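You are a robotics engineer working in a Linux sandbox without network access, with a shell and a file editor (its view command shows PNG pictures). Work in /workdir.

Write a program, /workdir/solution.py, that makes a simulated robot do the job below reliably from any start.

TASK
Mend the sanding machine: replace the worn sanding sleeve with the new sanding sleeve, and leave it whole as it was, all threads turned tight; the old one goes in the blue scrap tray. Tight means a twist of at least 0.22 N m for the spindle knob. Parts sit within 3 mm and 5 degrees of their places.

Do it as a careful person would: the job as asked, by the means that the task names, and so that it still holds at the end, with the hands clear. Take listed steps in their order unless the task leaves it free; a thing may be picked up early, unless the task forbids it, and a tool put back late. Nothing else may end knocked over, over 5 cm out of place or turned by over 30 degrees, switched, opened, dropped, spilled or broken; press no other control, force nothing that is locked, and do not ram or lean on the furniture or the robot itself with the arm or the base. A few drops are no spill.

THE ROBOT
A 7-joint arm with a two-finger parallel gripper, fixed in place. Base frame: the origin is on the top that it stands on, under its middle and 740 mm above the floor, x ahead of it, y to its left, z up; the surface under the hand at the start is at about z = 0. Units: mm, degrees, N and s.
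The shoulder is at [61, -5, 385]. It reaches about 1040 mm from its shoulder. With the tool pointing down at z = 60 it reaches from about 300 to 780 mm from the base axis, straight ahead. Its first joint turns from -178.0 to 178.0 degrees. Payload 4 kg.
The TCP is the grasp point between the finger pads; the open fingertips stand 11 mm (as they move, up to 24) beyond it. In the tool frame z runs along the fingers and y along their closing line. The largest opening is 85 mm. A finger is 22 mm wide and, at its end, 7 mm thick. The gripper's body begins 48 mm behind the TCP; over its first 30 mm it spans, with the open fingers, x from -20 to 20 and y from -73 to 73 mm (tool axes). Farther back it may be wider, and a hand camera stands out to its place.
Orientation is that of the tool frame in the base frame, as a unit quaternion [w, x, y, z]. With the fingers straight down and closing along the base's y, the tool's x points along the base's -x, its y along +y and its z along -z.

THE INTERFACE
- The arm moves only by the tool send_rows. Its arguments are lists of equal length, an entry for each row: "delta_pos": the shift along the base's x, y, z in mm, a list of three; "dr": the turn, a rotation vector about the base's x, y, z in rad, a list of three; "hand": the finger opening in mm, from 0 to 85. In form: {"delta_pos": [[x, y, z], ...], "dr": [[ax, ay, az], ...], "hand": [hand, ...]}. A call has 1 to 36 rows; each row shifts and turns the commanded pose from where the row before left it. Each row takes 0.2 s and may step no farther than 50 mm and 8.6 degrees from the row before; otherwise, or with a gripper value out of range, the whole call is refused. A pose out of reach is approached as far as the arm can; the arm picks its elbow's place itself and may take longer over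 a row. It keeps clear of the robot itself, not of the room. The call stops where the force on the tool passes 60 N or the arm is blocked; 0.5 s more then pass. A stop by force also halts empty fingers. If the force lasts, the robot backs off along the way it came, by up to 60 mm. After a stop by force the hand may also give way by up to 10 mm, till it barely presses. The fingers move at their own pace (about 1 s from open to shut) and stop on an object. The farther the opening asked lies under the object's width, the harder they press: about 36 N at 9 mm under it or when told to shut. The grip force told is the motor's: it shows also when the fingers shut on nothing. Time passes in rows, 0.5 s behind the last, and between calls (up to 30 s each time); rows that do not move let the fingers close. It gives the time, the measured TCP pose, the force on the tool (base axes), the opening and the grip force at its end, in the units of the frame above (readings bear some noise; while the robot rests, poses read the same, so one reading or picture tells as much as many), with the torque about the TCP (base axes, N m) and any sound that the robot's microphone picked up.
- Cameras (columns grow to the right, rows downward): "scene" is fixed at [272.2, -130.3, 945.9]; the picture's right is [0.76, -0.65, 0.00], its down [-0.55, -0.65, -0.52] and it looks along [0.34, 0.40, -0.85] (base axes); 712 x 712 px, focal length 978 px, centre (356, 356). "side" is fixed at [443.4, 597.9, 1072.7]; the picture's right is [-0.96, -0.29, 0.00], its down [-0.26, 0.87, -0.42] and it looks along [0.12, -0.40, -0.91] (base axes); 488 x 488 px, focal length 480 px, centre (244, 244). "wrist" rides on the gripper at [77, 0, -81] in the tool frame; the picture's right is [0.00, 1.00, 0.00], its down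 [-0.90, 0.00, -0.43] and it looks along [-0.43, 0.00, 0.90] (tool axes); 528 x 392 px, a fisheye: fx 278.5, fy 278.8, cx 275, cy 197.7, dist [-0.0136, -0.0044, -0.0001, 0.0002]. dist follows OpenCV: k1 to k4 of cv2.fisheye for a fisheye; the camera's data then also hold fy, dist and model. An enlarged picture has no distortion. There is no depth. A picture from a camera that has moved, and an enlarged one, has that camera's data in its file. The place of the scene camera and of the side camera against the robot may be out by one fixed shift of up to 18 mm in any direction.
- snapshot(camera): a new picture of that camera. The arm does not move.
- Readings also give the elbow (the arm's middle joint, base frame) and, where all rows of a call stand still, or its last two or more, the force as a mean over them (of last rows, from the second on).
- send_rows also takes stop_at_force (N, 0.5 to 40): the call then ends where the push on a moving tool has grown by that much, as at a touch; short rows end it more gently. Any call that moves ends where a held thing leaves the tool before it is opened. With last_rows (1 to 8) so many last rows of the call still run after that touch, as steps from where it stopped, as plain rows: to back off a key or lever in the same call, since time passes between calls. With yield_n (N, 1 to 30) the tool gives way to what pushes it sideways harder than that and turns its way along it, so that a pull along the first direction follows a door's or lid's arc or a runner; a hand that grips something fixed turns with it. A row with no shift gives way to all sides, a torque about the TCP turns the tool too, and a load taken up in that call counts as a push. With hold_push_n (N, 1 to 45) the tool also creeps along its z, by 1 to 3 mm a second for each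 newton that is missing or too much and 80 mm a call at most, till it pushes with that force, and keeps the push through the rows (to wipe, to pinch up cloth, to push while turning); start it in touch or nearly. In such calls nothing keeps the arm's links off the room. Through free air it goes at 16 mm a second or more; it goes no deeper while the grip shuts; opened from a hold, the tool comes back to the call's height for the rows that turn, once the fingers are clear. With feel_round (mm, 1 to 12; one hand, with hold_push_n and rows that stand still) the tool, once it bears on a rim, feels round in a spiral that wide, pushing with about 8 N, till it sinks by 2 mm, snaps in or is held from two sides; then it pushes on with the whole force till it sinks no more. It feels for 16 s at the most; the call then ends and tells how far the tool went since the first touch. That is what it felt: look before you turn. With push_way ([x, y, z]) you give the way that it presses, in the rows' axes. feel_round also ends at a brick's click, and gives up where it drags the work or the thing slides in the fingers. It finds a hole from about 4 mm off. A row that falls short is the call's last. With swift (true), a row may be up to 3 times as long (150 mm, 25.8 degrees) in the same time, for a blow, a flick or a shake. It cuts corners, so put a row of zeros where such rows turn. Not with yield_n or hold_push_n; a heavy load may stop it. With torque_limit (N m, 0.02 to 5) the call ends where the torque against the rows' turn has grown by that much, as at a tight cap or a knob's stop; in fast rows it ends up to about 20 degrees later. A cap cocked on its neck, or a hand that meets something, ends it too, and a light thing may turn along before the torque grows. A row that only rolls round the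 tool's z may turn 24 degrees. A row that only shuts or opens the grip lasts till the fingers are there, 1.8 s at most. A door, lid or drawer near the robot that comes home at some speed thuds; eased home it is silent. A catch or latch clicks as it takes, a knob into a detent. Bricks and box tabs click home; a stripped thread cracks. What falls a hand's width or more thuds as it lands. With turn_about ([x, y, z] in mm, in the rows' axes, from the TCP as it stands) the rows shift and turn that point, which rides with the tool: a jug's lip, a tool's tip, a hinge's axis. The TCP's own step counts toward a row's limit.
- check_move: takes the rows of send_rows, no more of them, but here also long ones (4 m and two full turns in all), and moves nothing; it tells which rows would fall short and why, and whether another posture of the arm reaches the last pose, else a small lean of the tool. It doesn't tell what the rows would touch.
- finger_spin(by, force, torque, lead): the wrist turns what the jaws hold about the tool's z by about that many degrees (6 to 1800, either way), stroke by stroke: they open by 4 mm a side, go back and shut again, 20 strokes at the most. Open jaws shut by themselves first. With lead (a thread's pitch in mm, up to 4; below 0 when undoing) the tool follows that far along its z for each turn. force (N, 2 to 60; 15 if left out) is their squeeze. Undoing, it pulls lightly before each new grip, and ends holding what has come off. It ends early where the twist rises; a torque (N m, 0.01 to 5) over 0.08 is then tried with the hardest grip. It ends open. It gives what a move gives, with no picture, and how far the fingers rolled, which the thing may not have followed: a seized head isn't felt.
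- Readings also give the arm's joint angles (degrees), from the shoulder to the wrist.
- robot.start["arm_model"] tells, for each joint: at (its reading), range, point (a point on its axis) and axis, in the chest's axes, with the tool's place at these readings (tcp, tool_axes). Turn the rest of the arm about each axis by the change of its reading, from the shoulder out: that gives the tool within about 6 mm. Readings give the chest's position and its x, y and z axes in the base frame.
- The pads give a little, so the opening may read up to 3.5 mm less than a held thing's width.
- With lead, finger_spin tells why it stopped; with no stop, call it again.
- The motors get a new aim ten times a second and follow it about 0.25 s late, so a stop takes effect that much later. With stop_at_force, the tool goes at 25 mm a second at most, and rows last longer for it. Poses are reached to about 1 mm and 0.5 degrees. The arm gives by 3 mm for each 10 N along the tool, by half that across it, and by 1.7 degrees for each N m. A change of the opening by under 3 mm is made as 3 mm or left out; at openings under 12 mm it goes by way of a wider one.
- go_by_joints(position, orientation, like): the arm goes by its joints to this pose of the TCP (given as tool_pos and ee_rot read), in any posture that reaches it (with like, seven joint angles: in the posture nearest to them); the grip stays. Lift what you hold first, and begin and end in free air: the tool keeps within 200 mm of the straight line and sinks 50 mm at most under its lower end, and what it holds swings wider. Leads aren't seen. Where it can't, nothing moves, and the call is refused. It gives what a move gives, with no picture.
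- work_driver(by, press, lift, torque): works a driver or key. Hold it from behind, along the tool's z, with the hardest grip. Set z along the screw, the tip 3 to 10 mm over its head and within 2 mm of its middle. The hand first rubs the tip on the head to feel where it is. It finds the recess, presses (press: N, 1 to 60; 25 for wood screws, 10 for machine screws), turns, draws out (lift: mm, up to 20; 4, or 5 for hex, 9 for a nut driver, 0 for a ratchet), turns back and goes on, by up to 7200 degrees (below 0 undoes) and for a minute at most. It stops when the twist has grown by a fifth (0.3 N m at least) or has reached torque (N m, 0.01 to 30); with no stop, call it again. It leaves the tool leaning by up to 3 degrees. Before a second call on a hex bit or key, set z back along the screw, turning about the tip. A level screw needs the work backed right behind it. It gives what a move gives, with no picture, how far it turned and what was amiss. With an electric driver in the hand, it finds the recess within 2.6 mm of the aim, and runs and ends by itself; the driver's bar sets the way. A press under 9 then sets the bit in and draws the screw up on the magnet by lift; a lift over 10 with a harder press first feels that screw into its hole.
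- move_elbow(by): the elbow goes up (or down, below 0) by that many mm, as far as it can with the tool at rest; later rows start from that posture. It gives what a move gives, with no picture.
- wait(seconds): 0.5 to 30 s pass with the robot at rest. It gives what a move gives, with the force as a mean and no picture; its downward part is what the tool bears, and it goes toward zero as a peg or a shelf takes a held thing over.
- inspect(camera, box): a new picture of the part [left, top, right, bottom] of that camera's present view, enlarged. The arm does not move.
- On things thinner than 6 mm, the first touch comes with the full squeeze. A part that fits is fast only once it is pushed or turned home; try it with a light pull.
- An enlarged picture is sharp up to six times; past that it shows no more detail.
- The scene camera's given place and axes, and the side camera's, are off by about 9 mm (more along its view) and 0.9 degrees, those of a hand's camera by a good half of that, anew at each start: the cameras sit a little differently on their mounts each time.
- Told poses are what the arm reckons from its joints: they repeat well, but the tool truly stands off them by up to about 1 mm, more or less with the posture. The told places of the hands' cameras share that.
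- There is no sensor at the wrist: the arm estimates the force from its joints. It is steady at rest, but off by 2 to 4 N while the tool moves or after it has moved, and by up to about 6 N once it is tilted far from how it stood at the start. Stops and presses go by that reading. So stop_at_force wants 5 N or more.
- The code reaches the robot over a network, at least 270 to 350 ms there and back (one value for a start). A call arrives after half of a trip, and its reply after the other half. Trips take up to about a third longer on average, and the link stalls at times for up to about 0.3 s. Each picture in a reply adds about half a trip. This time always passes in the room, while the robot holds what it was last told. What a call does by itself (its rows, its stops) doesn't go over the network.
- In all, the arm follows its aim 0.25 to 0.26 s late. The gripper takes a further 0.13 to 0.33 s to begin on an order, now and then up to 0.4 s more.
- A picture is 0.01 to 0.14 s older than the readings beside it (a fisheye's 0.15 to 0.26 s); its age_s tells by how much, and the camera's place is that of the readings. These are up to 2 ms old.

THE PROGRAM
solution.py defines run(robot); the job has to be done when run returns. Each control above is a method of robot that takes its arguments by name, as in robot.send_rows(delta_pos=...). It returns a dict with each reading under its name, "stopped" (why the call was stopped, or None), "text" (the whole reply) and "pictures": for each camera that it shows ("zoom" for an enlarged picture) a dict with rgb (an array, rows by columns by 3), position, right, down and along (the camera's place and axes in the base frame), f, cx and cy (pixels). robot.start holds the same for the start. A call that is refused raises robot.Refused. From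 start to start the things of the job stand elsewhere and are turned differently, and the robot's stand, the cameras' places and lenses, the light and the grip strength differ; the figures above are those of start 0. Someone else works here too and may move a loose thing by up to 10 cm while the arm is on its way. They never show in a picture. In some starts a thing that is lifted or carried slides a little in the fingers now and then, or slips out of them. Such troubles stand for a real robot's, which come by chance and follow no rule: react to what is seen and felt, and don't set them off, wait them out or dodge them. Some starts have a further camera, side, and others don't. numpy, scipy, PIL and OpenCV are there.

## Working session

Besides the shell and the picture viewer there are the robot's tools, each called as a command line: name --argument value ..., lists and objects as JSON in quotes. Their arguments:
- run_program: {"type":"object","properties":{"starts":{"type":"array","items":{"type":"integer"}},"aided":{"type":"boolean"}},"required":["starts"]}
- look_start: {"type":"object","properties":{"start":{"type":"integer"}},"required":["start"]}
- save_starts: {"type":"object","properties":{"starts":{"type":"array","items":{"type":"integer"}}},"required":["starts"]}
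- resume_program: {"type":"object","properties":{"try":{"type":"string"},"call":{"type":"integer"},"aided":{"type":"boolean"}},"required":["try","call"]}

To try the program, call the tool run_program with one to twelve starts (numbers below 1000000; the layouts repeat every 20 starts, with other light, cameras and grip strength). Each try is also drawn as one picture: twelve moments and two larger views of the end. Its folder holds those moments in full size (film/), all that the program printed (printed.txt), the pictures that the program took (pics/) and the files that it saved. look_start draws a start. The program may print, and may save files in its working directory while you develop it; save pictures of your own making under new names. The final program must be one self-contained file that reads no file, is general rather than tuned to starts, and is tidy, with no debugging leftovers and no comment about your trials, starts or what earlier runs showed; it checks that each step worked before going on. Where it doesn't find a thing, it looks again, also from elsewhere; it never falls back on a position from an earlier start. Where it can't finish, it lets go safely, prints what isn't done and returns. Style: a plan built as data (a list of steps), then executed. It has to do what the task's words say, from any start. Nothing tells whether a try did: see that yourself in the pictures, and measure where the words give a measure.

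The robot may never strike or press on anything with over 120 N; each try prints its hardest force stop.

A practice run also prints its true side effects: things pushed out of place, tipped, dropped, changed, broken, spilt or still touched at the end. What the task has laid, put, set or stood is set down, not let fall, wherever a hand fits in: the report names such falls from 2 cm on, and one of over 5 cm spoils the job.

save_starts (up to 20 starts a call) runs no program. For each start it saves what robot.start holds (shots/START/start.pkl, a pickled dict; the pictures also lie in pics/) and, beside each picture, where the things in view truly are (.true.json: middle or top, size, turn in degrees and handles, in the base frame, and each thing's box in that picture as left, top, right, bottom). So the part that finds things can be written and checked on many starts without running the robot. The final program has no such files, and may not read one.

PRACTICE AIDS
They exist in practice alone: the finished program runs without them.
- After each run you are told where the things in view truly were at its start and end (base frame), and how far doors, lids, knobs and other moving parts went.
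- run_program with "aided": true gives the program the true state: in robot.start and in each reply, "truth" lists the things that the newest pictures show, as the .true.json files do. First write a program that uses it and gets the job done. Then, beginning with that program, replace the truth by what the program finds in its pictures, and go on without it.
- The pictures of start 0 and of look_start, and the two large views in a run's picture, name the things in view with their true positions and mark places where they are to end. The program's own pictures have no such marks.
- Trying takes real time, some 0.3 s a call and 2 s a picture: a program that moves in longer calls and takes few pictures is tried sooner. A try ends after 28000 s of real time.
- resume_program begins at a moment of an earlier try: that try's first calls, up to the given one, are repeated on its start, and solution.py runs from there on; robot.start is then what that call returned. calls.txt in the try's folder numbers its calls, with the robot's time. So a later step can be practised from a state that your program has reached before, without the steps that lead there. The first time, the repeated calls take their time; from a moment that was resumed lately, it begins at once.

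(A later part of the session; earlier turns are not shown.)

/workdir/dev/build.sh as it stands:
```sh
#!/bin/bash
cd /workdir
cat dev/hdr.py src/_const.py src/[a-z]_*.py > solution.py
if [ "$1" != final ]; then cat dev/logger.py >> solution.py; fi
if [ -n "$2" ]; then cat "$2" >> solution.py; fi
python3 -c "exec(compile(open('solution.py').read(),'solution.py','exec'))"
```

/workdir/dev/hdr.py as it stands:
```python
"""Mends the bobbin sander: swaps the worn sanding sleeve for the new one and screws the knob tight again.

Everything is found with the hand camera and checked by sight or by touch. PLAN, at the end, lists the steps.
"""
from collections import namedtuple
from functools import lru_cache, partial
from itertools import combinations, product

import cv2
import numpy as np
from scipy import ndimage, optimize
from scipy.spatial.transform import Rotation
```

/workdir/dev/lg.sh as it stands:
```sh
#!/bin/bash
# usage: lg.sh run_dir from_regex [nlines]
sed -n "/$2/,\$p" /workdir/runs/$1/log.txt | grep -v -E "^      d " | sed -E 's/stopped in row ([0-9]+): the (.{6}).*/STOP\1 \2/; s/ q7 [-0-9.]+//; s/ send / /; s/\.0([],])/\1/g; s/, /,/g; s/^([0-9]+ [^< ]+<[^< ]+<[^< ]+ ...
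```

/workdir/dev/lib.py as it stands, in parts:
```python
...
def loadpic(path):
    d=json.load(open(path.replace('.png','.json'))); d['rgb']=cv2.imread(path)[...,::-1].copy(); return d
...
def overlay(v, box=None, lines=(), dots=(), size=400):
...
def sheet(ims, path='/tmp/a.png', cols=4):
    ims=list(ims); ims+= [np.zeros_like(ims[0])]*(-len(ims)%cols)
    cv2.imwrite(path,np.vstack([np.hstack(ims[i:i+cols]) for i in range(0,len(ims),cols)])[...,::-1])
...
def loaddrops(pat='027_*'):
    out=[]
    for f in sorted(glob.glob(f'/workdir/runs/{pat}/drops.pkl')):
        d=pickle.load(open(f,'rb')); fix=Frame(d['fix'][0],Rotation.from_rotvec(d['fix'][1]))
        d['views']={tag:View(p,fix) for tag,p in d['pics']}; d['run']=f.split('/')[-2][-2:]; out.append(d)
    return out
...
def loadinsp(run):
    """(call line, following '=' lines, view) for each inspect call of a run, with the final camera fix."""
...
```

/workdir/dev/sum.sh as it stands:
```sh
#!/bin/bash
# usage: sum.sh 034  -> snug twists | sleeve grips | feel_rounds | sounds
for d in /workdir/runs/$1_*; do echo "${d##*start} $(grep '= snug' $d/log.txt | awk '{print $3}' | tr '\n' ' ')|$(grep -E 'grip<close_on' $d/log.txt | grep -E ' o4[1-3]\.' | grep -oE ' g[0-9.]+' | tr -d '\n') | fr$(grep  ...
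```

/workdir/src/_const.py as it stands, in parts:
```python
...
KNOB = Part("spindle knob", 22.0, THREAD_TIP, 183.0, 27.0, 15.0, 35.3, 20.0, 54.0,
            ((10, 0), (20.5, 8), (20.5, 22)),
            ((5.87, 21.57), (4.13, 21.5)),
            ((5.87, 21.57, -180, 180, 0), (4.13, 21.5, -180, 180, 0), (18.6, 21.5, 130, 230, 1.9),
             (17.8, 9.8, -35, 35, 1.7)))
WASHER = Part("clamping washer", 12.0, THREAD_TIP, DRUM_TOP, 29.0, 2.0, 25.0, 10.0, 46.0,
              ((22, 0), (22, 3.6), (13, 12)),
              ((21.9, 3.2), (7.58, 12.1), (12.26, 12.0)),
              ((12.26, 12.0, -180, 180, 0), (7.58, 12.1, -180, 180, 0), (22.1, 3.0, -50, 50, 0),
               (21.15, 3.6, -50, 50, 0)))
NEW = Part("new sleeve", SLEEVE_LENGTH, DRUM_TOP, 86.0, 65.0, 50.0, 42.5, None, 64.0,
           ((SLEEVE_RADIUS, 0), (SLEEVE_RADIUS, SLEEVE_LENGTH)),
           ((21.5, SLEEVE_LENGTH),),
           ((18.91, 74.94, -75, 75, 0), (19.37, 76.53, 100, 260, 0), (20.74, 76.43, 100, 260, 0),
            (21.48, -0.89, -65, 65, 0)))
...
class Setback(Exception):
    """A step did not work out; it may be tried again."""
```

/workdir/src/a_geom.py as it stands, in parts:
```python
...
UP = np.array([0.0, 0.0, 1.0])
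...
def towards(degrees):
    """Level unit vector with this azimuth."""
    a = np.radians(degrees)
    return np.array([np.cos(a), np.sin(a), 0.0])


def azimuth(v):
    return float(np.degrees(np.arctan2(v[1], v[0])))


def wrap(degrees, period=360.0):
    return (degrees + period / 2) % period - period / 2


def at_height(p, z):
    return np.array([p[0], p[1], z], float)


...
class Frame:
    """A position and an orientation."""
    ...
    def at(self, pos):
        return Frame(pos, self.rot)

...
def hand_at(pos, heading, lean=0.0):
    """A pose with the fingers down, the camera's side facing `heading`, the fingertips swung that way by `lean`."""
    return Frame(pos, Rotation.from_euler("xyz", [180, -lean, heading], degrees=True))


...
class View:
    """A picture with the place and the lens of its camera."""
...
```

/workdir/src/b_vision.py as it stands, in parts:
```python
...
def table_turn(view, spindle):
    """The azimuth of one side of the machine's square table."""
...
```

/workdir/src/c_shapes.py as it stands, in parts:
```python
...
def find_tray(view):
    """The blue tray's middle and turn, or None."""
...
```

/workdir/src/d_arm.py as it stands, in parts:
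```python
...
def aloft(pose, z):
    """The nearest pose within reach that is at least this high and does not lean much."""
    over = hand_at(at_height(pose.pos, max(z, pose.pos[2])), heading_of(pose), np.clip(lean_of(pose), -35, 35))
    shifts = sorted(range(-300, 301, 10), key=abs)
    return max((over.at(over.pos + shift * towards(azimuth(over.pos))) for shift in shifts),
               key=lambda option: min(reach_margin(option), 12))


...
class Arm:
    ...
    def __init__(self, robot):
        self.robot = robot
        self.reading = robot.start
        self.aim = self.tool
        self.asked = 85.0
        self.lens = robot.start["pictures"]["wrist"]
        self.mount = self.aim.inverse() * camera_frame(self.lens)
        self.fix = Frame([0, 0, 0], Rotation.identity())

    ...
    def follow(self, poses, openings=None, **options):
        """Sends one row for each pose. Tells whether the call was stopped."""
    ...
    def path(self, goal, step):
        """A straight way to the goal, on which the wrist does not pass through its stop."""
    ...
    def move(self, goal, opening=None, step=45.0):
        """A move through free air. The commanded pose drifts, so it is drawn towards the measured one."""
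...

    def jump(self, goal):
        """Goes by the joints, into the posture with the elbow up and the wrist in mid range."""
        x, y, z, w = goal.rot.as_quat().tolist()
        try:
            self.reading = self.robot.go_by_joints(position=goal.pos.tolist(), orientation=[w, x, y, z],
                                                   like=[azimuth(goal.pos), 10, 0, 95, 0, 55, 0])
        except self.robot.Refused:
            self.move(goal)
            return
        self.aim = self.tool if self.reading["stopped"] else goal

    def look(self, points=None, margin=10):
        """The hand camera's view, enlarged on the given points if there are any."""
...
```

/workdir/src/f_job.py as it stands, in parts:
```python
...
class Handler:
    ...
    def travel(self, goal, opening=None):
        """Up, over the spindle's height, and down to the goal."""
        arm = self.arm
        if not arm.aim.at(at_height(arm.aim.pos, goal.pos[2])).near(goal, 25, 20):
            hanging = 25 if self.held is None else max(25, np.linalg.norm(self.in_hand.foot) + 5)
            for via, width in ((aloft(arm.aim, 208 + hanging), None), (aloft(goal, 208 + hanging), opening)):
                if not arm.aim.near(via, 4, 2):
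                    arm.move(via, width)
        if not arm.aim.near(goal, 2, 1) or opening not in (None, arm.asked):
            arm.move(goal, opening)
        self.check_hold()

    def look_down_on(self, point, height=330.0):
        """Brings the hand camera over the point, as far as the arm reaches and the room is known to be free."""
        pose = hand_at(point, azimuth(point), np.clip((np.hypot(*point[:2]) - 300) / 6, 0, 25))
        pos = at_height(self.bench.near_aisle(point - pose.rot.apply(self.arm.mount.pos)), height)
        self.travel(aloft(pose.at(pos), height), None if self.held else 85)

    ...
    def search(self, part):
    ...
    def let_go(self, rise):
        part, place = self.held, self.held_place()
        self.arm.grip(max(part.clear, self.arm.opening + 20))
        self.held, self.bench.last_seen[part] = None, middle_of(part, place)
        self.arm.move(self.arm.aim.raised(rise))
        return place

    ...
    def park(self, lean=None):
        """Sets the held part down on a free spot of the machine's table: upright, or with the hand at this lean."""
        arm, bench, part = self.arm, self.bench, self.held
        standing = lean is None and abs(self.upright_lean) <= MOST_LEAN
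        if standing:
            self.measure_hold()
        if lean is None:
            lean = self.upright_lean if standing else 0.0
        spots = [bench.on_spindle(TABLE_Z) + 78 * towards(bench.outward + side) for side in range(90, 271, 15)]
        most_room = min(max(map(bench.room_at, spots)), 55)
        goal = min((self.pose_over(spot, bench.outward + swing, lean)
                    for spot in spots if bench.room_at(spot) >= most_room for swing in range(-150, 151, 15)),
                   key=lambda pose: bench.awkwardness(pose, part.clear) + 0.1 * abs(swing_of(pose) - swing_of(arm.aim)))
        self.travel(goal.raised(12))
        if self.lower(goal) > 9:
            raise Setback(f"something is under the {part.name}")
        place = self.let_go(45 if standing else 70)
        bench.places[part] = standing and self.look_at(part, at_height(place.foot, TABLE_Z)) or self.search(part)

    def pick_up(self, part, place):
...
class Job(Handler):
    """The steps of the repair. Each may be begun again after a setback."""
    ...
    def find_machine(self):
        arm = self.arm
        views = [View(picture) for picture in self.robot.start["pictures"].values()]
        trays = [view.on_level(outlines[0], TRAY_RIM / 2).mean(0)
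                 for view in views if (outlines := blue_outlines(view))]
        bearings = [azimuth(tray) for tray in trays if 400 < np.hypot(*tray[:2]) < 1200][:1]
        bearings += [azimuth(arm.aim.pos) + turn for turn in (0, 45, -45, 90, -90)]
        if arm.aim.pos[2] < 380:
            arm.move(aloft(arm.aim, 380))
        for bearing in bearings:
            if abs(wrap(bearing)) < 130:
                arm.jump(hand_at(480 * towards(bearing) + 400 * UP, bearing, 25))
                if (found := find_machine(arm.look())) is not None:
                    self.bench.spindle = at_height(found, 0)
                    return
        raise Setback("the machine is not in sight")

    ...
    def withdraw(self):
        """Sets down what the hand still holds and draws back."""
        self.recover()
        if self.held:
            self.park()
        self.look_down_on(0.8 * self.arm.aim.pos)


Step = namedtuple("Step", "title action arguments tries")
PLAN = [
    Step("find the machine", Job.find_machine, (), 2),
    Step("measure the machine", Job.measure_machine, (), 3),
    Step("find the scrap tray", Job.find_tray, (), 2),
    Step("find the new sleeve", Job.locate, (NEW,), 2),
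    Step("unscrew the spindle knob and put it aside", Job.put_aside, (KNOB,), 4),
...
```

run_program --starts '[211,212,213,214,216,217,218,219,220,221,222,223]'

```text
start 211: the program ran to its end; ended at 495 s after 218 calls; force stops 0; side effects: none; picture: runs/034_start211/film.png
truly, at the start (base frame, mm): new sanding sleeve middle [381.0, -60.0, 38.0], turned 38.0 degrees; clamping washer middle [488.0, 92.0, 170.0], turned -135.0 degrees; spindle knob middle [488.0, 92.0, 187.0], turned -135.0 degrees; worn sanding sleeve middle [488.0, 92.0, 124.0], turned -135.0 degrees; bobbin scrap top [602.0, 284.0, 4.0], turned -126.0 degrees
truly, at the end (base frame, mm): new sanding sleeve middle [488.0, 92.0, 124.0], turned 89.0 degrees; clamping washer middle [488.0, 92.0, 170.0], turned -134.0 degrees; spindle knob middle [488.0, 92.0, 187.0], turned -86.0 degrees; worn sanding sleeve middle [601.0, 283.0, 42.0], turned -101.0 degrees; bobbin scrap top [602.0, 284.0, 4.0], turned -126.0 degrees; walnut cross rail middle [258.0, -95.0, 9.0], turned -45.0 degrees; long maple rail middle [219.0, -156.0, 9.0], turned -45.0 degrees
slide the new sleeve onto the drum: the part slipped out of the fingers
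Done.

start 212: the program ran to its end; ended at 453 s after 196 calls; force stops 0; side effects: none; picture: runs/034_start212/film.png
truly, at the start (base frame, mm): new sanding sleeve middle [431.0, 259.0, 38.0], turned -30.0 degrees; clamping washer middle [559.0, 163.0, 170.0], turned -135.0 degrees; spindle knob middle [559.0, 163.0, 187.0], turned -135.0 degrees; worn sanding sleeve middle [559.0, 163.0, 124.0], turned -135.0 degrees; bobbin scrap top [712.0, 384.0, 4.0], turned -128.0 degrees; walnut cross rail middle [329.0, -25.0, 9.0], turned -45.0 degrees; long maple rail middle [290.0, -85.0, 9.0], turned -45.0 degrees
truly, at the end (base frame, mm): new sanding sleeve middle [559.0, 162.0, 124.0], turned 27.0 degrees; clamping washer middle [559.0, 162.0, 170.0], turned 169.0 degrees; spindle knob middle [559.0, 163.0, 187.0], turned -139.0 degrees; worn sanding sleeve middle [715.0, 383.0, 42.0], turned -123.0 degrees; bobbin scrap top [712.0, 384.0, 4.0], turned -128.0 degrees; walnut cross rail middle [329.0, -25.0, 9.0], turned -45.0 degrees; long maple rail middle [290.0, -85.0, 9.0], turned -45.0 degrees
Done.

start 213: the program ran to its end; ended at 444 s after 172 calls; force stops 0; side effects: none; picture: runs/034_start213/film.png
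truly, at the start (base frame, mm): new sanding sleeve middle [397.0, 120.0, 38.0], turned -23.0 degrees; clamping washer middle [629.0, 163.0, 170.0], turned -135.0 degrees; spindle knob middle [629.0, 163.0, 187.0], turned -135.0 degrees; worn sanding sleeve middle [629.0, 163.0, 124.0], turned -135.0 degrees; bobbin scrap top [679.0, 411.0, 4.0], turned -140.0 degrees
truly, at the end (base frame, mm): new sanding sleeve middle [630.0, 162.0, 124.0], turned -23.0 degrees; clamping washer middle [630.0, 162.0, 170.0], turned -130.0 degrees; spindle knob middle [629.0, 163.0, 187.0], turned -79.0 degrees; worn sanding sleeve middle [681.0, 411.0, 42.0], turned -88.0 degrees; bobbin scrap top [680.0, 412.0, 4.0], turned -140.0 degrees; walnut cross rail middle [400.0, -25.0, 9.0], turned -45.0 degrees; long maple rail middle [361.0, -85.0, 9.0], turned -45.0 degrees
Done.

start 214: the program ran to its end; ended at 451 s after 179 calls; force stops 0; side effects: none; picture: runs/034_start214/film.png
truly, at the start (base frame, mm): new sanding sleeve middle [281.0, 227.0, 38.0], turned -36.0 degrees; clamping washer middle [523.0, 127.0, 170.0], turned -135.0 degrees; spindle knob middle [523.0, 127.0, 187.0], turned -135.0 degrees; worn sanding sleeve middle [523.0, 127.0, 124.0], turned -135.0 degrees; bobbin scrap top [672.0, 308.0, 4.0], turned -134.0 degrees
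truly, at the end (base frame, mm): rubber drum middle [523.0, 127.0, 125.0], turned -135.0 degrees; new sanding sleeve middle [524.0, 128.0, 124.0], turned -63.0 degrees; clamping washer middle [523.0, 127.0, 170.0], turned -131.0 degrees; spindle knob middle [523.0, 127.0, 187.0], turned -67.0 degrees; worn sanding sleeve middle [674.0, 306.0, 42.0], turned -103.0 degrees; bobbin scrap top [673.0, 308.0, 4.0], turned -134.0 degrees; walnut cross rail middle [293.0, -60.0, 9.0], turned -45.0 degrees; long maple rail middle [255.0, -120.0, 9.0], turned -45.0 degrees
Done.

start 216: the program ran to its end; ended at 453 s after 191 calls; force stops 0; side effects: none; picture: runs/034_start216/film.png
truly, at the start (base frame, mm): new sanding sleeve middle [302.0, 171.0, 38.0], turned -18.0 degrees; clamping washer middle [559.0, 92.0, 170.0], turned -135.0 degrees; spindle knob middle [559.0, 92.0, 187.0], turned -135.0 degrees; worn sanding sleeve middle [559.0, 92.0, 124.0], turned -135.0 degrees; bobbin scrap top [639.0, 348.0, 4.0], turned -152.0 degrees
truly, at the end (base frame, mm): new sanding sleeve middle [558.0, 92.0, 124.0], turned -39.0 degrees; clamping washer middle [559.0, 92.0, 170.0], turned -156.0 degrees; spindle knob middle [559.0, 92.0, 187.0], turned -87.0 degrees; worn sanding sleeve middle [641.0, 348.0, 42.0], turned -116.0 degrees; bobbin scrap top [640.0, 349.0, 4.0], turned -152.0 degrees; walnut cross rail middle [329.0, -96.0, 9.0], turned -45.0 degrees; long maple rail middle [290.0, -156.0, 9.0], turned -45.0 degrees
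Done.

start 217: the program ran to its end; ended at 450 s after 188 calls; force stops 0; side effects: none; picture: runs/034_start217/film.png
truly, at the start (base frame, mm): new sanding sleeve middle [474.0, -23.0, 38.0], turned 16.0 degrees; clamping washer middle [559.0, 163.0, 170.0], turned -135.0 degrees; spindle knob middle [559.0, 163.0, 187.0], turned -135.0 degrees; worn sanding sleeve middle [559.0, 163.0, 124.0], turned -135.0 degrees; bobbin scrap top [671.0, 405.0, 4.0], turned -167.0 degrees
truly, at the end (base frame, mm): new sanding sleeve middle [559.0, 163.0, 124.0], turned 31.0 degrees; clamping washer middle [559.0, 163.0, 170.0], turned -137.0 degrees; spindle knob middle [559.0, 163.0, 187.0], turned -133.0 degrees; worn sanding sleeve middle [673.0, 406.0, 42.0], turned -120.0 degrees; bobbin scrap top [671.0, 405.0, 4.0], turned -167.0 degrees; walnut cross rail middle [329.0, -25.0, 9.0], turned -45.0 degrees; long maple rail middle [290.0, -85.0, 9.0], turned -45.0 degrees
Done.

start 218: the program ran to its end; ended at 449 s after 189 calls; force stops 0; side effects: none; picture: runs/034_start218/film.png
truly, at the start (base frame, mm): new sanding sleeve middle [428.0, 49.0, 38.0], turned -145.0 degrees; clamping washer middle [559.0, 163.0, 170.0], turned -135.0 degrees; spindle knob middle [559.0, 163.0, 187.0], turned -135.0 degrees; worn sanding sleeve middle [559.0, 163.0, 124.0], turned -135.0 degrees; bobbin scrap top [742.0, 365.0, 4.0], turned -121.0 degrees
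truly, at the end (base frame, mm): new sanding sleeve middle [558.0, 162.0, 124.0], turned -158.0 degrees; clamping washer middle [559.0, 162.0, 170.0], turned -92.0 degrees; spindle knob middle [559.0, 163.0, 187.0], turned -124.0 degrees; worn sanding sleeve middle [744.0, 363.0, 42.0], turned -125.0 degrees; bobbin scrap top [743.0, 365.0, 4.0], turned -121.0 degrees; walnut cross rail middle [329.0, -25.0, 9.0], turned -45.0 degrees; long maple rail middle [290.0, -85.0, 9.0], turned -45.0 degrees; sanding machine leaflet middle [794.0, 96.0, 133.0], turned -133.0 degrees
Done.

start 219: the program ran to its end; ended at 428 s after 171 calls; force stops 0; side effects: none; picture: runs/034_start219/film.png
truly, at the start (base frame, mm): new sanding sleeve middle [442.0, 123.0, 38.0], turned 168.0 degrees; clamping washer middle [629.0, 163.0, 170.0], turned -135.0 degrees; spindle knob middle [629.0, 163.0, 187.0], turned -135.0 degrees; worn sanding sleeve middle [629.0, 163.0, 124.0], turned -135.0 degrees; bobbin scrap top [775.0, 346.0, 4.0], turned -152.0 degrees; long maple rail middle [304.0, -141.0, 9.0], turned -45.0 degrees; long maple rail middle [361.0, -85.0, 9.0], turned -45.0 degrees; cabinet door leaflet middle [335.0, -476.0, 133.0], turned -135.0 degrees; walnut cross rail middle [400.0, -25.0, 9.0], turned -45.0 degrees
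truly, at the end (base frame, mm): new sanding sleeve middle [630.0, 163.0, 124.0], turned 163.0 degrees; clamping washer middle [630.0, 163.0, 170.0], turned -130.0 degrees; spindle knob middle [629.0, 163.0, 187.0], turned -71.0 degrees; worn sanding sleeve middle [777.0, 346.0, 42.0], turned -105.0 degrees; bobbin scrap top [776.0, 346.0, 4.0], turned -152.0 degrees; walnut cross rail middle [400.0, -25.0, 9.0], turned -45.0 degrees; long maple rail middle [361.0, -85.0, 9.0], turned -45.0 degrees
Done.

start 220: the program ran to its end; ended at 515 s after 246 calls; force stops 0; side effects: none; picture: runs/034_start220/film.png
truly, at the start (base frame, mm): new sanding sleeve middle [332.0, 182.0, 38.0], turned 134.0 degrees; clamping washer middle [594.0, 127.0, 170.0], turned -135.0 degrees; spindle knob middle [594.0, 127.0, 187.0], turned -135.0 degrees; worn sanding sleeve middle [594.0, 127.0, 124.0], turned -135.0 degrees; bobbin scrap top [778.0, 324.0, 4.0], turned -150.0 degrees; walnut cross rail middle [364.0, -60.0, 9.0], turned -45.0 degrees; long maple rail middle [325.0, -120.0, 9.0], turned -45.0 degrees
truly, at the end (base frame, mm): new sanding sleeve middle [594.0, 128.0, 124.0], turned 117.0 degrees; clamping washer middle [594.0, 128.0, 170.0], turned 179.0 degrees; spindle knob middle [594.0, 127.0, 187.0], turned -78.0 degrees; worn sanding sleeve middle [780.0, 324.0, 42.0], turned -124.0 degrees; bobbin scrap top [778.0, 324.0, 4.0], turned -150.0 degrees; walnut cross rail middle [364.0, -60.0, 9.0], turned -45.0 degrees; long maple rail middle [325.0, -120.0, 9.0], turned -45.0 degrees
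take off the clamping washer and put it aside: the part slipped out of the fingers
put the clamping washer back: the fingers met something beside the clamping washer
Done.

start 221: the program ran to its end; ended at 430 s after 180 calls; force stops 0; side effects: none; picture: runs/034_start221/film.png
truly, at the start (base frame, mm): new sanding sleeve middle [338.0, 188.0, 38.0], turned -87.0 degrees; clamping washer middle [330.0, 360.0, 170.0], turned -90.0 degrees; spindle knob middle [330.0, 360.0, 187.0], turned -90.0 degrees; worn sanding sleeve middle [330.0, 360.0, 124.0], turned -90.0 degrees; bobbin scrap top [297.0, 626.0, 4.0], turned -85.0 degrees
truly, at the end (base frame, mm): new sanding sleeve middle [331.0, 360.0, 124.0], turned -70.0 degrees; clamping washer middle [330.0, 360.0, 170.0], turned -53.0 degrees; spindle knob middle [330.0, 360.0, 187.0], turned -46.0 degrees; worn sanding sleeve middle [299.0, 627.0, 42.0], turned -76.0 degrees; bobbin scrap top [297.0, 627.0, 4.0], turned -85.0 degrees; walnut cross rail middle [300.0, 65.0, 9.0], turned 0.0 degrees; long maple rail middle [315.0, -5.0, 9.0], turned 0.0 degrees
Done.

start 222: the program ran to its end; ended at 466 s after 212 calls; force stops 0; side effects: none; picture: runs/034_start222/film.png
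truly, at the start (base frame, mm): new sanding sleeve middle [18.0, -318.0, 38.0], turned 153.0 degrees; clamping washer middle [92.0, -559.0, 170.0], turned 135.0 degrees; spindle knob middle [92.0, -559.0, 187.0], turned 135.0 degrees; worn sanding sleeve middle [92.0, -559.0, 124.0], turned 135.0 degrees; bobbin scrap top [279.0, -713.0, 4.0], turned 141.0 degrees
truly, at the end (base frame, mm): new sanding sleeve middle [92.0, -559.0, 124.0], turned 154.0 degrees; clamping washer middle [92.0, -559.0, 170.0], turned 135.0 degrees; spindle knob middle [92.0, -559.0, 187.0], turned 175.0 degrees; worn sanding sleeve middle [279.0, -715.0, 42.0], turned 147.0 degrees; bobbin scrap top [279.0, -714.0, 4.0], turned 141.0 degrees; walnut cross rail middle [-95.0, -329.0, 9.0], turned -135.0 degrees; long maple rail middle [-155.0, -290.0, 9.0], turned -135.0 degrees
Done.

start 223: the program ran to its end; ended at 442 s after 175 calls; force stops 0; side effects: none; picture: runs/034_start223/film.png
truly, at the start (base frame, mm): new sanding sleeve middle [342.0, 372.0, 38.0], turned -155.0 degrees; clamping washer middle [330.0, 560.0, 170.0], turned -90.0 degrees; spindle knob middle [330.0, 560.0, 187.0], turned -90.0 degrees; worn sanding sleeve middle [330.0, 560.0, 124.0], turned -90.0 degrees; bobbin scrap top [185.0, 749.0, 4.0], turned -87.0 degrees; cabinet door leaflet middle [574.0, -100.0, 133.0], turned -90.0 degrees
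truly, at the end (base frame, mm): new sanding sleeve middle [331.0, 560.0, 124.0], turned -146.0 degrees; clamping washer middle [330.0, 561.0, 170.0], turned -73.0 degrees; spindle knob middle [330.0, 560.0, 187.0], turned -20.0 degrees; worn sanding sleeve middle [183.0, 751.0, 42.0], turned -31.0 degrees; bobbin scrap top [185.0, 749.0, 4.0], turned -87.0 degrees; walnut cross rail middle [300.0, 265.0, 9.0], turned 0.0 degrees; long maple rail middle [315.0, 195.0, 9.0], turned 0.0 degrees; blue scrap tray middle [185.0, 749.0, 18.0], turned -87.0 degrees
Done.
```

```bash
cd /workdir && dev/sum.sh 034; F='s/ q7 [-0-9.]+//; s/ send / /; s/\.0([],])/\1/g; s/, /,/g; s/^([0-9]+ [^< ]+<[^< ]+<[^< ]+)<[^ ]*/\1/'; grep -v '  d ' runs/034_start211/log.txt | grep -B3 -A0 'slipped' | sed -E "$F" | cut -c1-190; grep -E '= (confirm|pick_up_fallen)' runs/034_start211/log.txt | cut -c1-100; echo; grep -v '  d ' runs/034_start220/log.txt | grep -B2 'slipped' | sed -E "$F" | cut -c1-190; grep -E '= (confirm|pick_up_fallen)' runs/034_start220/log.txt | cut -c1-100; grep -v '  d ' runs/034_start220/log.txt | grep -B8 -A3 'fingers met' | sed -E "$F" | cut -c1-170
```

```text
211 0.05 -0.03 0.56 | g25.8 g15.7 g19.4 g16.9 | fr0 | s3 | 
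212 0.75 | g22.5 g17.1 g17.2 | fr1 | s2 | 
213 0.6 | g20.1 g21.9 | fr0 | s1 | 
214 0.37 | g17.7 g17.4 | fr0 | s1 | 
216 -0.09 0.58 | g19.4 g21.9 | fr1 | s1 | 
217 -0.08 0.49 | g14.3 g13.7 | fr1 | s1 | 
218 0.38 | g18.8 g19.6 | fr1 | s2 | 
219 0.38 | g17.2 g16.7 | fr0 | s1 | 
220 0.02 0.01 0.03 0.04 0.51 | g21.9 g22.2 g20.1 | fr0 | s4 | heard: thud 
221 0.69 | g18.9 g20.1 | fr0 | s2 | 
222 0.05 0.04 0.02 0.66 | g13.8 g14.1 | fr0 | s2 | 
223 0.39 | g17.7 g17.7 | fr0 | s1 | 
102 feel<reach_round<pick_up t246.3 [416,-142,65.5] sw-21 l0 F[-0.9,0.9,0.1] M0.05 o64.4 g0.1
103 grip<close_on<pick_up t248.7 [416,-142,65.7] sw-21 l0 F[-1,0.8,0.1] M0.06 o42.0 g19.4
104 move<travel<line_up t250.1 [416.3,-141.4,210.3] sw-21 l0 F[0.6,1,-1.5] M-0.07 o37.6 g0.0 stopped in row 4: the held thing left the tool; the commanded pose is now the measured one
!! slide the new sleeve onto the drum: the part slipped out of the fingers
    = confirm [[381.69, -60.7, 0.0], [0.0, 0.0, 1.0], None]
    = confirm [[416.53, -142.24, 0.0], [0.0, 0.0, 1.0], None]
    = confirm [[416.31, -141.89, 0.0], [0.0, 0.0, 1.0], None]

61 move<travel<park t178.0 [593.9,127,241.4] sw-0 l0 F[1.5,-0.2,-0.6] M-0.1 o24.8 g36.8
62 move<travel<park t179.4 [601.6,93.4,242.1] sw-23 l-0 F[0.3,1.8,0.4] M0.01 o10.4 g0.1 stopped in row 4: the held thing left the tool; the commanded pose is now the measured one
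!! take off the clamping washer and put it aside: the part slipped out of the fingers
    = confirm [[332.66, 182.01, 0.0], [0.0, 0.0, 1.0], None]
    = confirm [[710.86, -22.1, 0.0], [0.0, 0.0, 1.0], None]
    = confirm [[370.6, 242.71, 0.0], [0.0, 0.0, 1.0], None]
    = confirm [[711.26, -21.2, 0.0], [0.0, 0.0, 1.0], None]
128 insp look<see_spindle<find_mounted<search<locate<mount
    = all [('spin',[192.75,0.07]),('clam',[161.25,0.22]),('new ',[85.5,0.63])] drum [162.5,0.64]
    = height_on_spindle [85.5,0.63]
129 move<travel<pick_up t281.5 [711.3,-22.3,232.9] sw112 l0 F[0.3,0,0.6] M0.19 o46.3 g0.0
130 move<travel<pick_up t283.3 [710.2,-18.1,49.6] sw112 l0 F[-2.7,3.1,7.6] M0.2 o46.3 g0.2
131 insp look<spot<look_at<pick_up<take
    = spot [[0.69,[[711.26,-20.7,0],[0,0,1],None]]]
132 feel<reach_round<pick_up t285.1 [709.5,-18.6,48.1] sw112 l-0 F[-0.9,0.4,3] M0.0 o46.1 g0.0 stopped in row 3: the force on the tool changed by as much as was asked; th
!! put the clamping washer back: the fingers met something beside the clamping washer
133 grip<recover t286.7 [709.3,-17.6,48.7] sw112 l-0 F[-1,1,0.3] M0.14 o65.9 g0.0
134 move<recover t287.9 [709.7,-18.4,119.6] sw112 l-0 F[1,0.8,0.3] M-0.05 o65.9 g0.0
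135 move<travel<look_down_on t289.3 [710.2,-17.6,233.6] sw112 l-0 F[1.3,-0.5,-0.3] M0.04 o65.9 g0.0
```

```bash
cd /workdir && cat > /tmp/v.py <<'E'
exec(open('/workdir/dev/lib.py').read())
ims=[]
for line,res,p,fix,S in loadinsp('runs/034_start220'):
    n=int(line.split()[0])
    if n in (131,) or 136<=n<=138 or (139<n<150 and 'look_at' in line):
        ims.append(overlay(View(loadpic(p),fix),size=330)); print(n,p)
sheet(ims[:4],cols=4)
E
python3 /tmp/v.py; dev/lg.sh 034_start220 '^136 send' 22 | grep -v -E 'insp|= spot' | cut -c1-150
```

```text
131 runs/034_start220/pics/160_zoom.png
137 runs/034_start220/pics/167_zoom.png
144 runs/034_start220/pics/175_zoom.png
146 runs/034_start220/pics/177_zoom.png
136 move<travel<look_down_on t293.5 [676.7,-19.8,329.7] sw-0 l25 F[0.1,-0.1,1] M0.18 o85.3 g0.1
138 move<travel<look_down_on t295.9 [639.9,-67.2,290.1] sw-2 l25 F[1.7,0.7,1.6] M-0.02 o85.3 g0.1
140 move<travel<look_down_on t297.8 [747.6,-2.1,289.9] sw-1 l25 F[0.4,-0.5,1.4] M0.16 o85.3 g0.1
    = confirm [[711.26,-21.2,0],[0,0,1],None]
142 move<travel<pick_up t302.5 [710.6,-20.9,233] sw112 l-0 F[0.1,0.2,-0.2] M0.08 o46.1 g0.1
143 move<travel<pick_up t304.4 [710.9,-20.5,48.2] sw112 l-0 F[0.1,0.5,0.1] M0.12 o46.1 g0.1
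145 feel<reach_round<pick_up t306.5 [711,-20.9,28.9] sw112 l-0 F[0.2,-0.5,1.7] M0.14 o46.1 g0.1
147 grip<close_on<pick_up t308.8 [711.1,-20.8,29.4] sw112 l-0 F[0.2,-0.5,1.7] M0.16 o26.0 g36.3
148 move<travel<line_up t310.8 [710.5,-20.2,243.1] sw112 l-0 F[0.7,0.5,0.3] M0.39 o26.0 g36.8
149 move<travel<line_up t313.9 [594,126.7,243.2] sw1 l-0 F[0.7,0.7,-0.1] M0.0 o26.0 g37.2
150 move<travel<line_up t314.9 [593.3,127.5,234] sw1 l-0 F[0.5,0.2,2.1] M0.13 o26.0 g36.9
```

View /tmp/a.png

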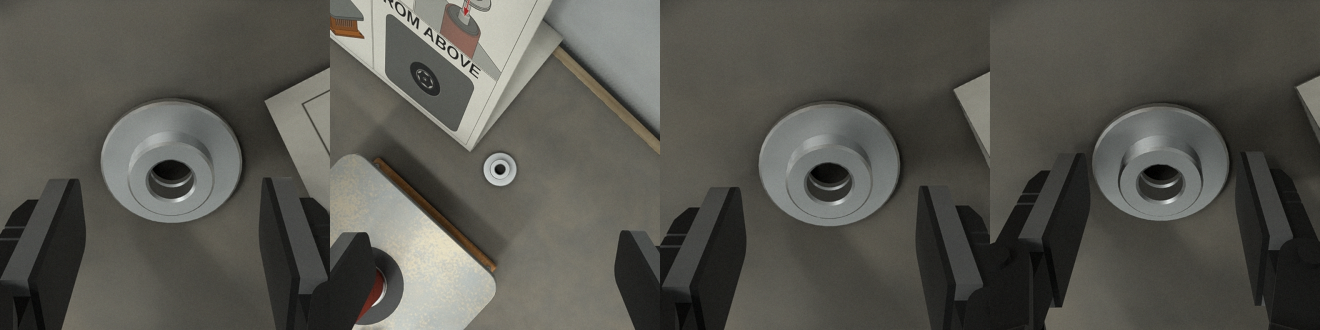

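```bash
cd /workdir && python3 dev/t10.py w | cut -c1-130; grep -h 'T clamping' runs/03[03]_*/log.txt | grep -oE 'tilt [0-9]+' | awk '$2>150' | sort | uniq -c
```

```text
73 0@0 |z0 - |w1 - x0.47 |z1 - |z2 - |z3 - |cr 0.62 e0 t0 9s
77 180@0 |z0 - |w1 0.77 e2 t180 x0.59 |z1 - |z2 - |z3 0.87 e1 t180 |cr 0.80 e0 t180 9s
79 0@84 |z0 0.69 e0 t0 |w1 0.58 e0 t0 |z1 - |z2 - |z3 0.76 e2 t0 |cr 0.71 e2 t0 9s
80 0@84 |z0 0.49 e3 t0 |w1 0.60 e1 t0 |z1 0.71 e1 t0 x0.46 |z2 MISS |z3 - |cr 0.68 e1 t0 9s
81 180@0 |z0 - x0.61 |w1 0.74 e3 t180 x0.57 |z1 - x0.59 |z2 - |z3 0.88 e2 t180 |cr 0.80 e1 t180 9s
82 180@0 |z0 MISS x0.53 |w1 MISS x0.50 |z1 MISS x0.54 |z2 - |z3 0.71 e1 t180 |cr 0.57 e1 t180 9s
83 0@0 |z0 0.58 e3 t0 |w1 0.60 e3 t0 x0.48 |z1 - |z2 - |z3 0.78 e2 t0 |cr 0.80 e2 t0 9s
```

```bash
cd /workdir && cat > /tmp/mk.py <<'E'
exec(open('/workdir/dev/lib.py').read())
out={}
for d in loaddrops('027_*'):
    t=d['truth']; k=[n for n in t if 'tray' in n]
    n=open(f"runs/027_start{d['run']}/calls.txt").read().strip().split('\n')[-1].split()[0]
    print(d['run'],n,d['spindle'],{n[:5]:(q['centre'],q['tilt']) for n,q in t.items() if any(w in n for w in('knob','washer','sleeve'))})
    out[int(d['run'])]=(np.array(d['fix'][0]).tolist(),np.array(d['fix'][1]).tolist(),np.array(d['spindle']).tolist(),n)
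open('dev/xres_data.txt','w').write(repr(out))
E
python3 /tmp/mk.py; cat > dev/xres.sh <<'E'
#!/bin/bash
# builds a solution that resumes a 027 drop try (start $1) and reassembles
cd /workdir; cat > /tmp/x.py <<EOF

XD=$(cat dev/xres_data.txt)[$1]
def _go(spy):
    st=dict(spy.r.wait(seconds=0.5)); st['pictures']=spy.r.snapshot(camera='wrist')['pictures']; spy.start=st
    _init=Job.__init__
    def init(s,r):
        _init(s,r); s.arm.fix=Frame(XD[0],Rotation.from_rotvec(XD[1])); s.bench.spindle=at_height(XD[2],0)
        s.look_down_on(s.bench.spindle); s.bench.table_turn=table_turn(s.arm.look(),s.bench.spindle); s.find_tray()
    Job.__init__=init
    PLAN[:]=[Step('find '+p.name,Job.locate,(p,),1) for p in (KNOB,WASHER,NEW) if p not in XSKIP]+PLAN[6:]
    _run0(spy)
XSKIP=()
_run0=_run; _run=_go
EOF
dev/build.sh dev /tmp/x.py
E
chmod +x dev/xres.sh; dev/xres.sh 81
```

```text
73 105 [629.69 162.44   0.  ] {'new s': ([587.0, 162.0, 105.0], 90), 'clamp': ([847.0, 245.0, 6.0], 0), 'spind': ([589.0, 102.0, 98.0], 48), 'worn ': ([651.0, 446.0, 25.0], 90)}
77 111 [559.18 162.56   0.  ] {'new s': ([460.0, -21.0, 21.0], 90), 'clamp': ([540.0, -73.0, 6.0], 180), 'spind': ([433.0, 274.0, 14.0], 48), 'worn ': ([524.0, 445.0, 21.0], 90)}
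79 105 [629.66 163.1    0.  ] {'new s': ([584.0, 151.0, 122.0], 0), 'clamp': ([695.0, 92.0, 90.0], 0), 'spind': ([613.0, 102.0, 102.0], 90), 'worn ': ([689.0, 164.0, 105.0], 90)}
80 101 [593.97 126.8    0.  ] {'new s': ([555.0, 77.0, 105.0], 90), 'clamp': ([542.0, 167.0, 90.0], 0), 'spind': ([562.0, -68.0, 11.0], 180), 'worn ': ([837.0, 239.0, 21.0], 90)}
81 99 [329.96 359.99   0.  ] {'new s': ([335.0, 257.0, 122.0], 0), 'clamp': ([438.0, 118.0, 6.0], 180), 'spind': ([269.0, 357.0, 95.0], 0), 'worn ': ([314.0, 415.0, 106.0], 92)}
82 105 [  92.17 -559.      0.  ] {'new s': ([0.0, -402.0, 21.0], 90), 'clamp': ([46.0, -662.0, 6.0], 180), 'spind': ([94.0, -489.0, 95.0], 180), 'worn ': ([156.0, -613.0, 105.0], 90)}
83 105 [330.12 559.81   0.  ] {'new s': ([341.0, 497.0, 105.0], 90), 'clamp': ([517.0, 469.0, 6.0], 0), 'spind': ([440.0, 539.0, 18.0], 90), 'worn ': ([144.0, 770.0, 37.0], 110)}
```

resume_program --try "027_start81" --call 99 --aided true

```text
start 81: the program ran to its end; ended at 700 s after 239 calls; force stops 0; side effects: none; picture: runs/035_start81/film.png
truly, at the start (base frame, mm): new sanding sleeve middle [338.0, 188.0, 38.0], turned -87.0 degrees; clamping washer middle [330.0, 360.0, 170.0], turned -90.0 degrees; spindle knob middle [330.0, 360.0, 187.0], turned -90.0 degrees; worn sanding sleeve middle [330.0, 360.0, 124.0], turned -90.0 degrees; bobbin scrap top [297.0, 626.0, 4.0], turned -85.0 degrees
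truly, at the end (base frame, mm): rubber drum middle [330.0, 360.0, 125.0], turned -90.0 degrees; new sanding sleeve middle [330.0, 360.0, 124.0], turned -87.0 degrees; clamping washer middle [330.0, 361.0, 170.0], turned 26.0 degrees; spindle knob middle [330.0, 360.0, 187.0], turned -54.0 degrees; worn sanding sleeve middle [299.0, 629.0, 25.0], turned -6.0 degrees; bobbin scrap top [297.0, 627.0, 4.0], turned -85.0 degrees; walnut cross rail middle [300.0, 65.0, 9.0], turned 0.0 degrees; long maple rail middle [315.0, -5.0, 9.0], turned 0.0 degrees
pull off the worn sleeve and put it in the scrap tray: the worn sleeve is not in sight
Done.
```

```bash
cd /workdir && grep -E '= (confirm|pick_up_fallen)' runs/035_start81/log.txt | sed -E 's/ +//g' | tr '\n' ' ' | cut -c1-900; dev/xres.sh 82
```

```text
=confirm[[268.09,358.45,84.0],[0.0,0.0,1.0],16.0] =confirm[[438.39,116.86,12.0],[-0.0,-0.0,-1.0],None] =confirm[[334.66,257.97,84.0],[0.0,0.0,1.0],None] =confirmNone =confirmNone =confirm[[321.98,378.75,106.0],[-0.25,0.97,0.0],None] =pick_up_fallen25 =pick_up_fallen-60.0 =confirm[[337.39,274.45,84.0],[0.0,0.0,1.0],None] =confirm[[379.49,320.05,84.0],[0.0,0.0,1.0],None] 
```

resume_program --try "027_start82" --call 105 --aided true

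```text
start 82: the program ran to its end; ended at 336 s after 54 calls; force stops 0; side effects: bobbin worn was dropped, not set down; picture: runs/036_start82/film.png
truly, at the start (base frame, mm): new sanding sleeve middle [18.0, -318.0, 38.0], turned 153.0 degrees; clamping washer middle [92.0, -559.0, 170.0], turned 135.0 degrees; spindle knob middle [92.0, -559.0, 187.0], turned 135.0 degrees; worn sanding sleeve middle [92.0, -559.0, 124.0], turned 135.0 degrees; bobbin scrap top [279.0, -713.0, 4.0], turned 141.0 degrees
truly, at the end (base frame, mm): rubber drum middle [92.0, -559.0, 125.0], turned 135.0 degrees; new sanding sleeve middle [0.0, -402.0, 21.0], turned -129.0 degrees; clamping washer middle [46.0, -662.0, 6.0], turned 154.0 degrees; spindle knob middle [94.0, -489.0, 95.0], turned -55.0 degrees; worn sanding sleeve middle [156.0, -613.0, 105.0], turned 49.0 degrees; bobbin scrap top [279.0, -713.0, 4.0], turned 141.0 degrees; blue scrap tray middle [279.0, -713.0, 18.0], turned 141.0 degrees
find clamping washer: the clamping washer is not in sight
Not done: find clamping washer; find new sleeve; pull off the worn sleeve and put it in the scrap tray; slide the new sleeve onto the drum; put the clamping washer back; set the knob on its thread; screw the knob tight; draw the hand back
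```

```bash
cd /workdir && dev/xres.sh 77
```

```text
(no output)
```

resume_program --try "027_start77" --call 111 --aided true

```text
start 77: the program ran to its end; ended at 396 s after 94 calls; force stops 0; side effects: none; picture: runs/037_start77/film.png
truly, at the start (base frame, mm): new sanding sleeve middle [474.0, -23.0, 38.0], turned 16.0 degrees; clamping washer middle [559.0, 163.0, 170.0], turned -135.0 degrees; spindle knob middle [559.0, 163.0, 187.0], turned -135.0 degrees; worn sanding sleeve middle [559.0, 163.0, 124.0], turned -135.0 degrees; bobbin scrap top [671.0, 405.0, 4.0], turned -167.0 degrees
truly, at the end (base frame, mm): rubber drum middle [559.0, 162.0, 125.0], turned -135.0 degrees; new sanding sleeve middle [460.0, -21.0, 21.0], turned -28.0 degrees; clamping washer middle [540.0, -73.0, 6.0], turned -153.0 degrees; spindle knob middle [433.0, 274.0, 14.0], turned -143.0 degrees; worn sanding sleeve middle [672.0, 405.0, 25.0], turned -39.0 degrees; bobbin scrap top [671.0, 405.0, 4.0], turned -167.0 degrees; walnut cross rail middle [329.0, -25.0, 9.0], turned -45.0 degrees; long maple rail middle [290.0, -85.0, 9.0], turned -45.0 degrees; long maple rail middle [233.0, -141.0, 9.0], turned -45.0 degrees
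slide the new sleeve onto the drum: the arm did not get to its pose (out of reach)
slide the new sleeve onto the drum: the arm did not get to its pose (out of reach)
slide the new sleeve onto the drum: the arm did not get to its pose (out of reach)
slide the new sleeve onto the drum: the arm did not get to its pose (out of reach)
slide the new sleeve onto the drum: the arm did not get to its pose (out of reach)
Not done: slide the new sleeve onto the drum; put the clamping washer back; set the knob on its thread; screw the knob tight; draw the hand back
```

```bash
cd /workdir && grep -v '  d ' runs/037_start77/log.txt | grep -B6 -m2 'out of reach)' | sed -E 's/ send / /; s/\.0([],])/\1/g; s/, /,/g' | cut -c1-360; grep '= confirm' runs/037_start77/log.txt | tail -2
```

```text
75 snap look<find_tray<find_scrapped<search<locate<scrap
    = cover 0.246
    = find_tray [[671.24,404.65,0],12.37]
76 insp look<find_scrapped<search<locate<scrap
    = tray_cover 0.24
77 move<travel<reach_round<pick_up_fallen t373.8 [460.2,-13.7,239.3] sw61 l30 F[-1.2,-0.9,-0.9] M-0.14 o66.2 g0.0 q7 175.2 out of reach,approached as far as the arm can: row 10 (row 10: joint 6,7 at its end (1 is at the shoulder); short by 26.0 mm and 2.0 degrees)
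!! slide the new sleeve onto the drum: the arm did not get to its pose (out of reach)
78 grip<recover t375.2 [460.3,-13.7,239.4] sw61 l30 F[-1.2,-0.9,-0.9] M-0.15 o85.3 g0.0 q7 175.2
79 move<recover t376.2 [460.5,-13.8,260] sw61 l29 F[-2.5,-0.7,-0.7] M-0.38 o85.3 g0.1 q7 174.2
80 move<travel<reach_round<pick_up_fallen t377.7 [456.6,-20.2,251.1] sw63 l30 F[-1.4,-1,-0.6] M-0.19 o66.2 g0.0 q7 175.4 out of reach,approached as far as the arm can: row 1 (row 1: joint 6,7 at its end (1 is at the shoulder); short by 26.0 mm and 2.0 degrees)
!! slide the new sleeve onto the drum: the arm did not get to its pose (out of reach)
    = confirm [[478.31, 11.49, 22.0], [-0.48, -0.88, 0.0], None]
    = confirm [[546.8, 414.47, 22.0], [-0.58, 0.81, 0.0], None]
```

```bash
cd /workdir && python3 - <<'E'
import re,glob,numpy as np
for pat in ('032_*','034_*','033_*','035_*','037_*'):
    D=[]
    for f in glob.glob(f'runs/{pat}/log.txt'):
        for l in open(f):
            m=re.search(r'^(\d+) .* sw(-?\d+) l(-?\d+) .* q7 (-?[\d.]+)',l)
            if m: D.append((int(m[1]),float(m[2]),float(m[3]),float(m[4])))
    D=np.array(D); e=D[:,3]-D[:,1]; k=abs(D[:,2])<36
    print(pat,np.percentile(e[k],[0,1,50,99,100]).round(),np.percentile(e,[0,100]).round(),abs(D[:,3]).max())
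    if pat=='037_*': print([tuple(int(x) for x in d) for d in D if 55<d[0]<80])
E
```

```text
032_* [-70. -60. -14.  50.  56.] [-70.  56.] 136.8
034_* [-75. -63. -17.  45.  51.] [-75.  51.] 145.2
033_* [-83. -57. -14.  48.  52.] [-123.   72.] 175.8
035_* [-67. -66. -32.  45.  46.] [-67.  50.] 158.7
037_* [ 96. 106. 122. 152. 153.] [ 96. 153.] 175.7
[(57, 10, 25, 126), (59, -96, 20, 54), (60, -96, 20, 47), (61, -96, 20, 46), (62, -96, 20, 46), (63, -96, 20, 47), (64, -96, 20, 57), (65, 21, 25, 164), (66, 21, 25, 159), (68, 20, 25, 155), (69, 20, 25, 155), (70, 20, 25, 155), (71, 20, 25, 155), (72, 20, 25, 157), (73, 21, 25, 163), (74, 2, 25, 138), (77, 61, 30, 175), (78, 61, 30, 175), (79, 61, 29, 174)]
```

```bash
cd /workdir && cp -r src /tmp/src_034 && python3 - <<'E'
def sub(path, old, new):
    s=open(path).read(); assert s.count(old)==1,(path,old,s.count(old)); open(path,'w').write(s.replace(old,new))
A='src/d_arm.py'; J='src/f_job.py'
sub(A,'''        self.asked = 85.0
''','''        self.asked = 85.0
        self.twisted = False
''')
sub(A,'''            self.aim = self.tool
            raise Setback(f"the arm did not''','''            self.aim, self.twisted = self.tool, True
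            raise Setback(f"the arm did not''')
sub(A,'''    def jump(self, goal):
        """Goes by the joints, into the posture with the elbow up and the wrist in mid range."""
        x, y, z, w = goal.rot.as_quat().tolist()
''','''    def face(self, bearing):
        """Rises, then goes by the joints to a high pose on this bearing, the elbow up and the wrist in mid range."""
        if self.aim.pos[2] < 380:
            self.follow(self.path(aloft(self.aim, 380), 45))
        goal, self.twisted = hand_at(480 * towards(bearing) + 400 * UP, bearing, 25), False
        x, y, z, w = goal.rot.as_quat().tolist()
''')
sub(A,'like=[azimuth(goal.pos), 10,','like=[bearing, 10,')
sub(J,'''        if arm.aim.pos[2] < 380:
            arm.move(aloft(arm.aim, 380))
        for bearing in bearings:
            if abs(wrap(bearing)) < 130:
                arm.jump(hand_at(480 * towards(bearing) + 400 * UP, bearing, 25))
''','''        for bearing in map(wrap, bearings):
            if abs(bearing) < 130:
                arm.face(bearing)
''')
sub(J,'''        arm = self.arm
        if not arm.aim.at(at_height(arm.aim.pos, goal.pos[2]))''','''        arm = self.arm
        if arm.twisted:
            arm.face(azimuth(arm.aim.pos))
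        if not arm.aim.at(at_height(arm.aim.pos, goal.pos[2]))''')
sub(J,'''        place = self.let_go(45 if standing else 70)
''','''        place = self.let_go(45 if standing else 70)
        arm.twisted = abs(lean) > 40
''')
sub(J,'''        self.look_down_on(0.8 * self.arm.aim.pos)
''','''        back = 0.8 * self.arm.aim.pos
        self.travel(aloft(hand_at(back, azimuth(back), 15), 330), 85)
''')
E
dev/xres.sh 77
```

```text
(no output)
```

resume_program --try "027_start77" --call 111 --aided true

```text
start 77: the program ran to its end; ended at 708 s after 229 calls; force stops 0; side effects: none; picture: runs/038_start77/film.png
truly, at the start (base frame, mm): new sanding sleeve middle [474.0, -23.0, 38.0], turned 16.0 degrees; clamping washer middle [559.0, 163.0, 170.0], turned -135.0 degrees; spindle knob middle [559.0, 163.0, 187.0], turned -135.0 degrees; worn sanding sleeve middle [559.0, 163.0, 124.0], turned -135.0 degrees; bobbin scrap top [671.0, 405.0, 4.0], turned -167.0 degrees
truly, at the end (base frame, mm): rubber drum middle [559.0, 163.0, 125.0], turned -134.0 degrees; new sanding sleeve middle [560.0, 163.0, 124.0], turned 4.0 degrees; clamping washer middle [559.0, 162.0, 170.0], turned -96.0 degrees; spindle knob middle [559.0, 163.0, 187.0], turned -71.0 degrees; worn sanding sleeve middle [673.0, 407.0, 25.0], turned -39.0 degrees; bobbin scrap top [671.0, 405.0, 4.0], turned -167.0 degrees; walnut cross rail middle [329.0, -25.0, 9.0], turned -45.0 degrees; long maple rail middle [290.0, -85.0, 9.0], turned -45.0 degrees
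slide the new sleeve onto the drum: the arm did not get to its pose (out of reach)
Done.
```

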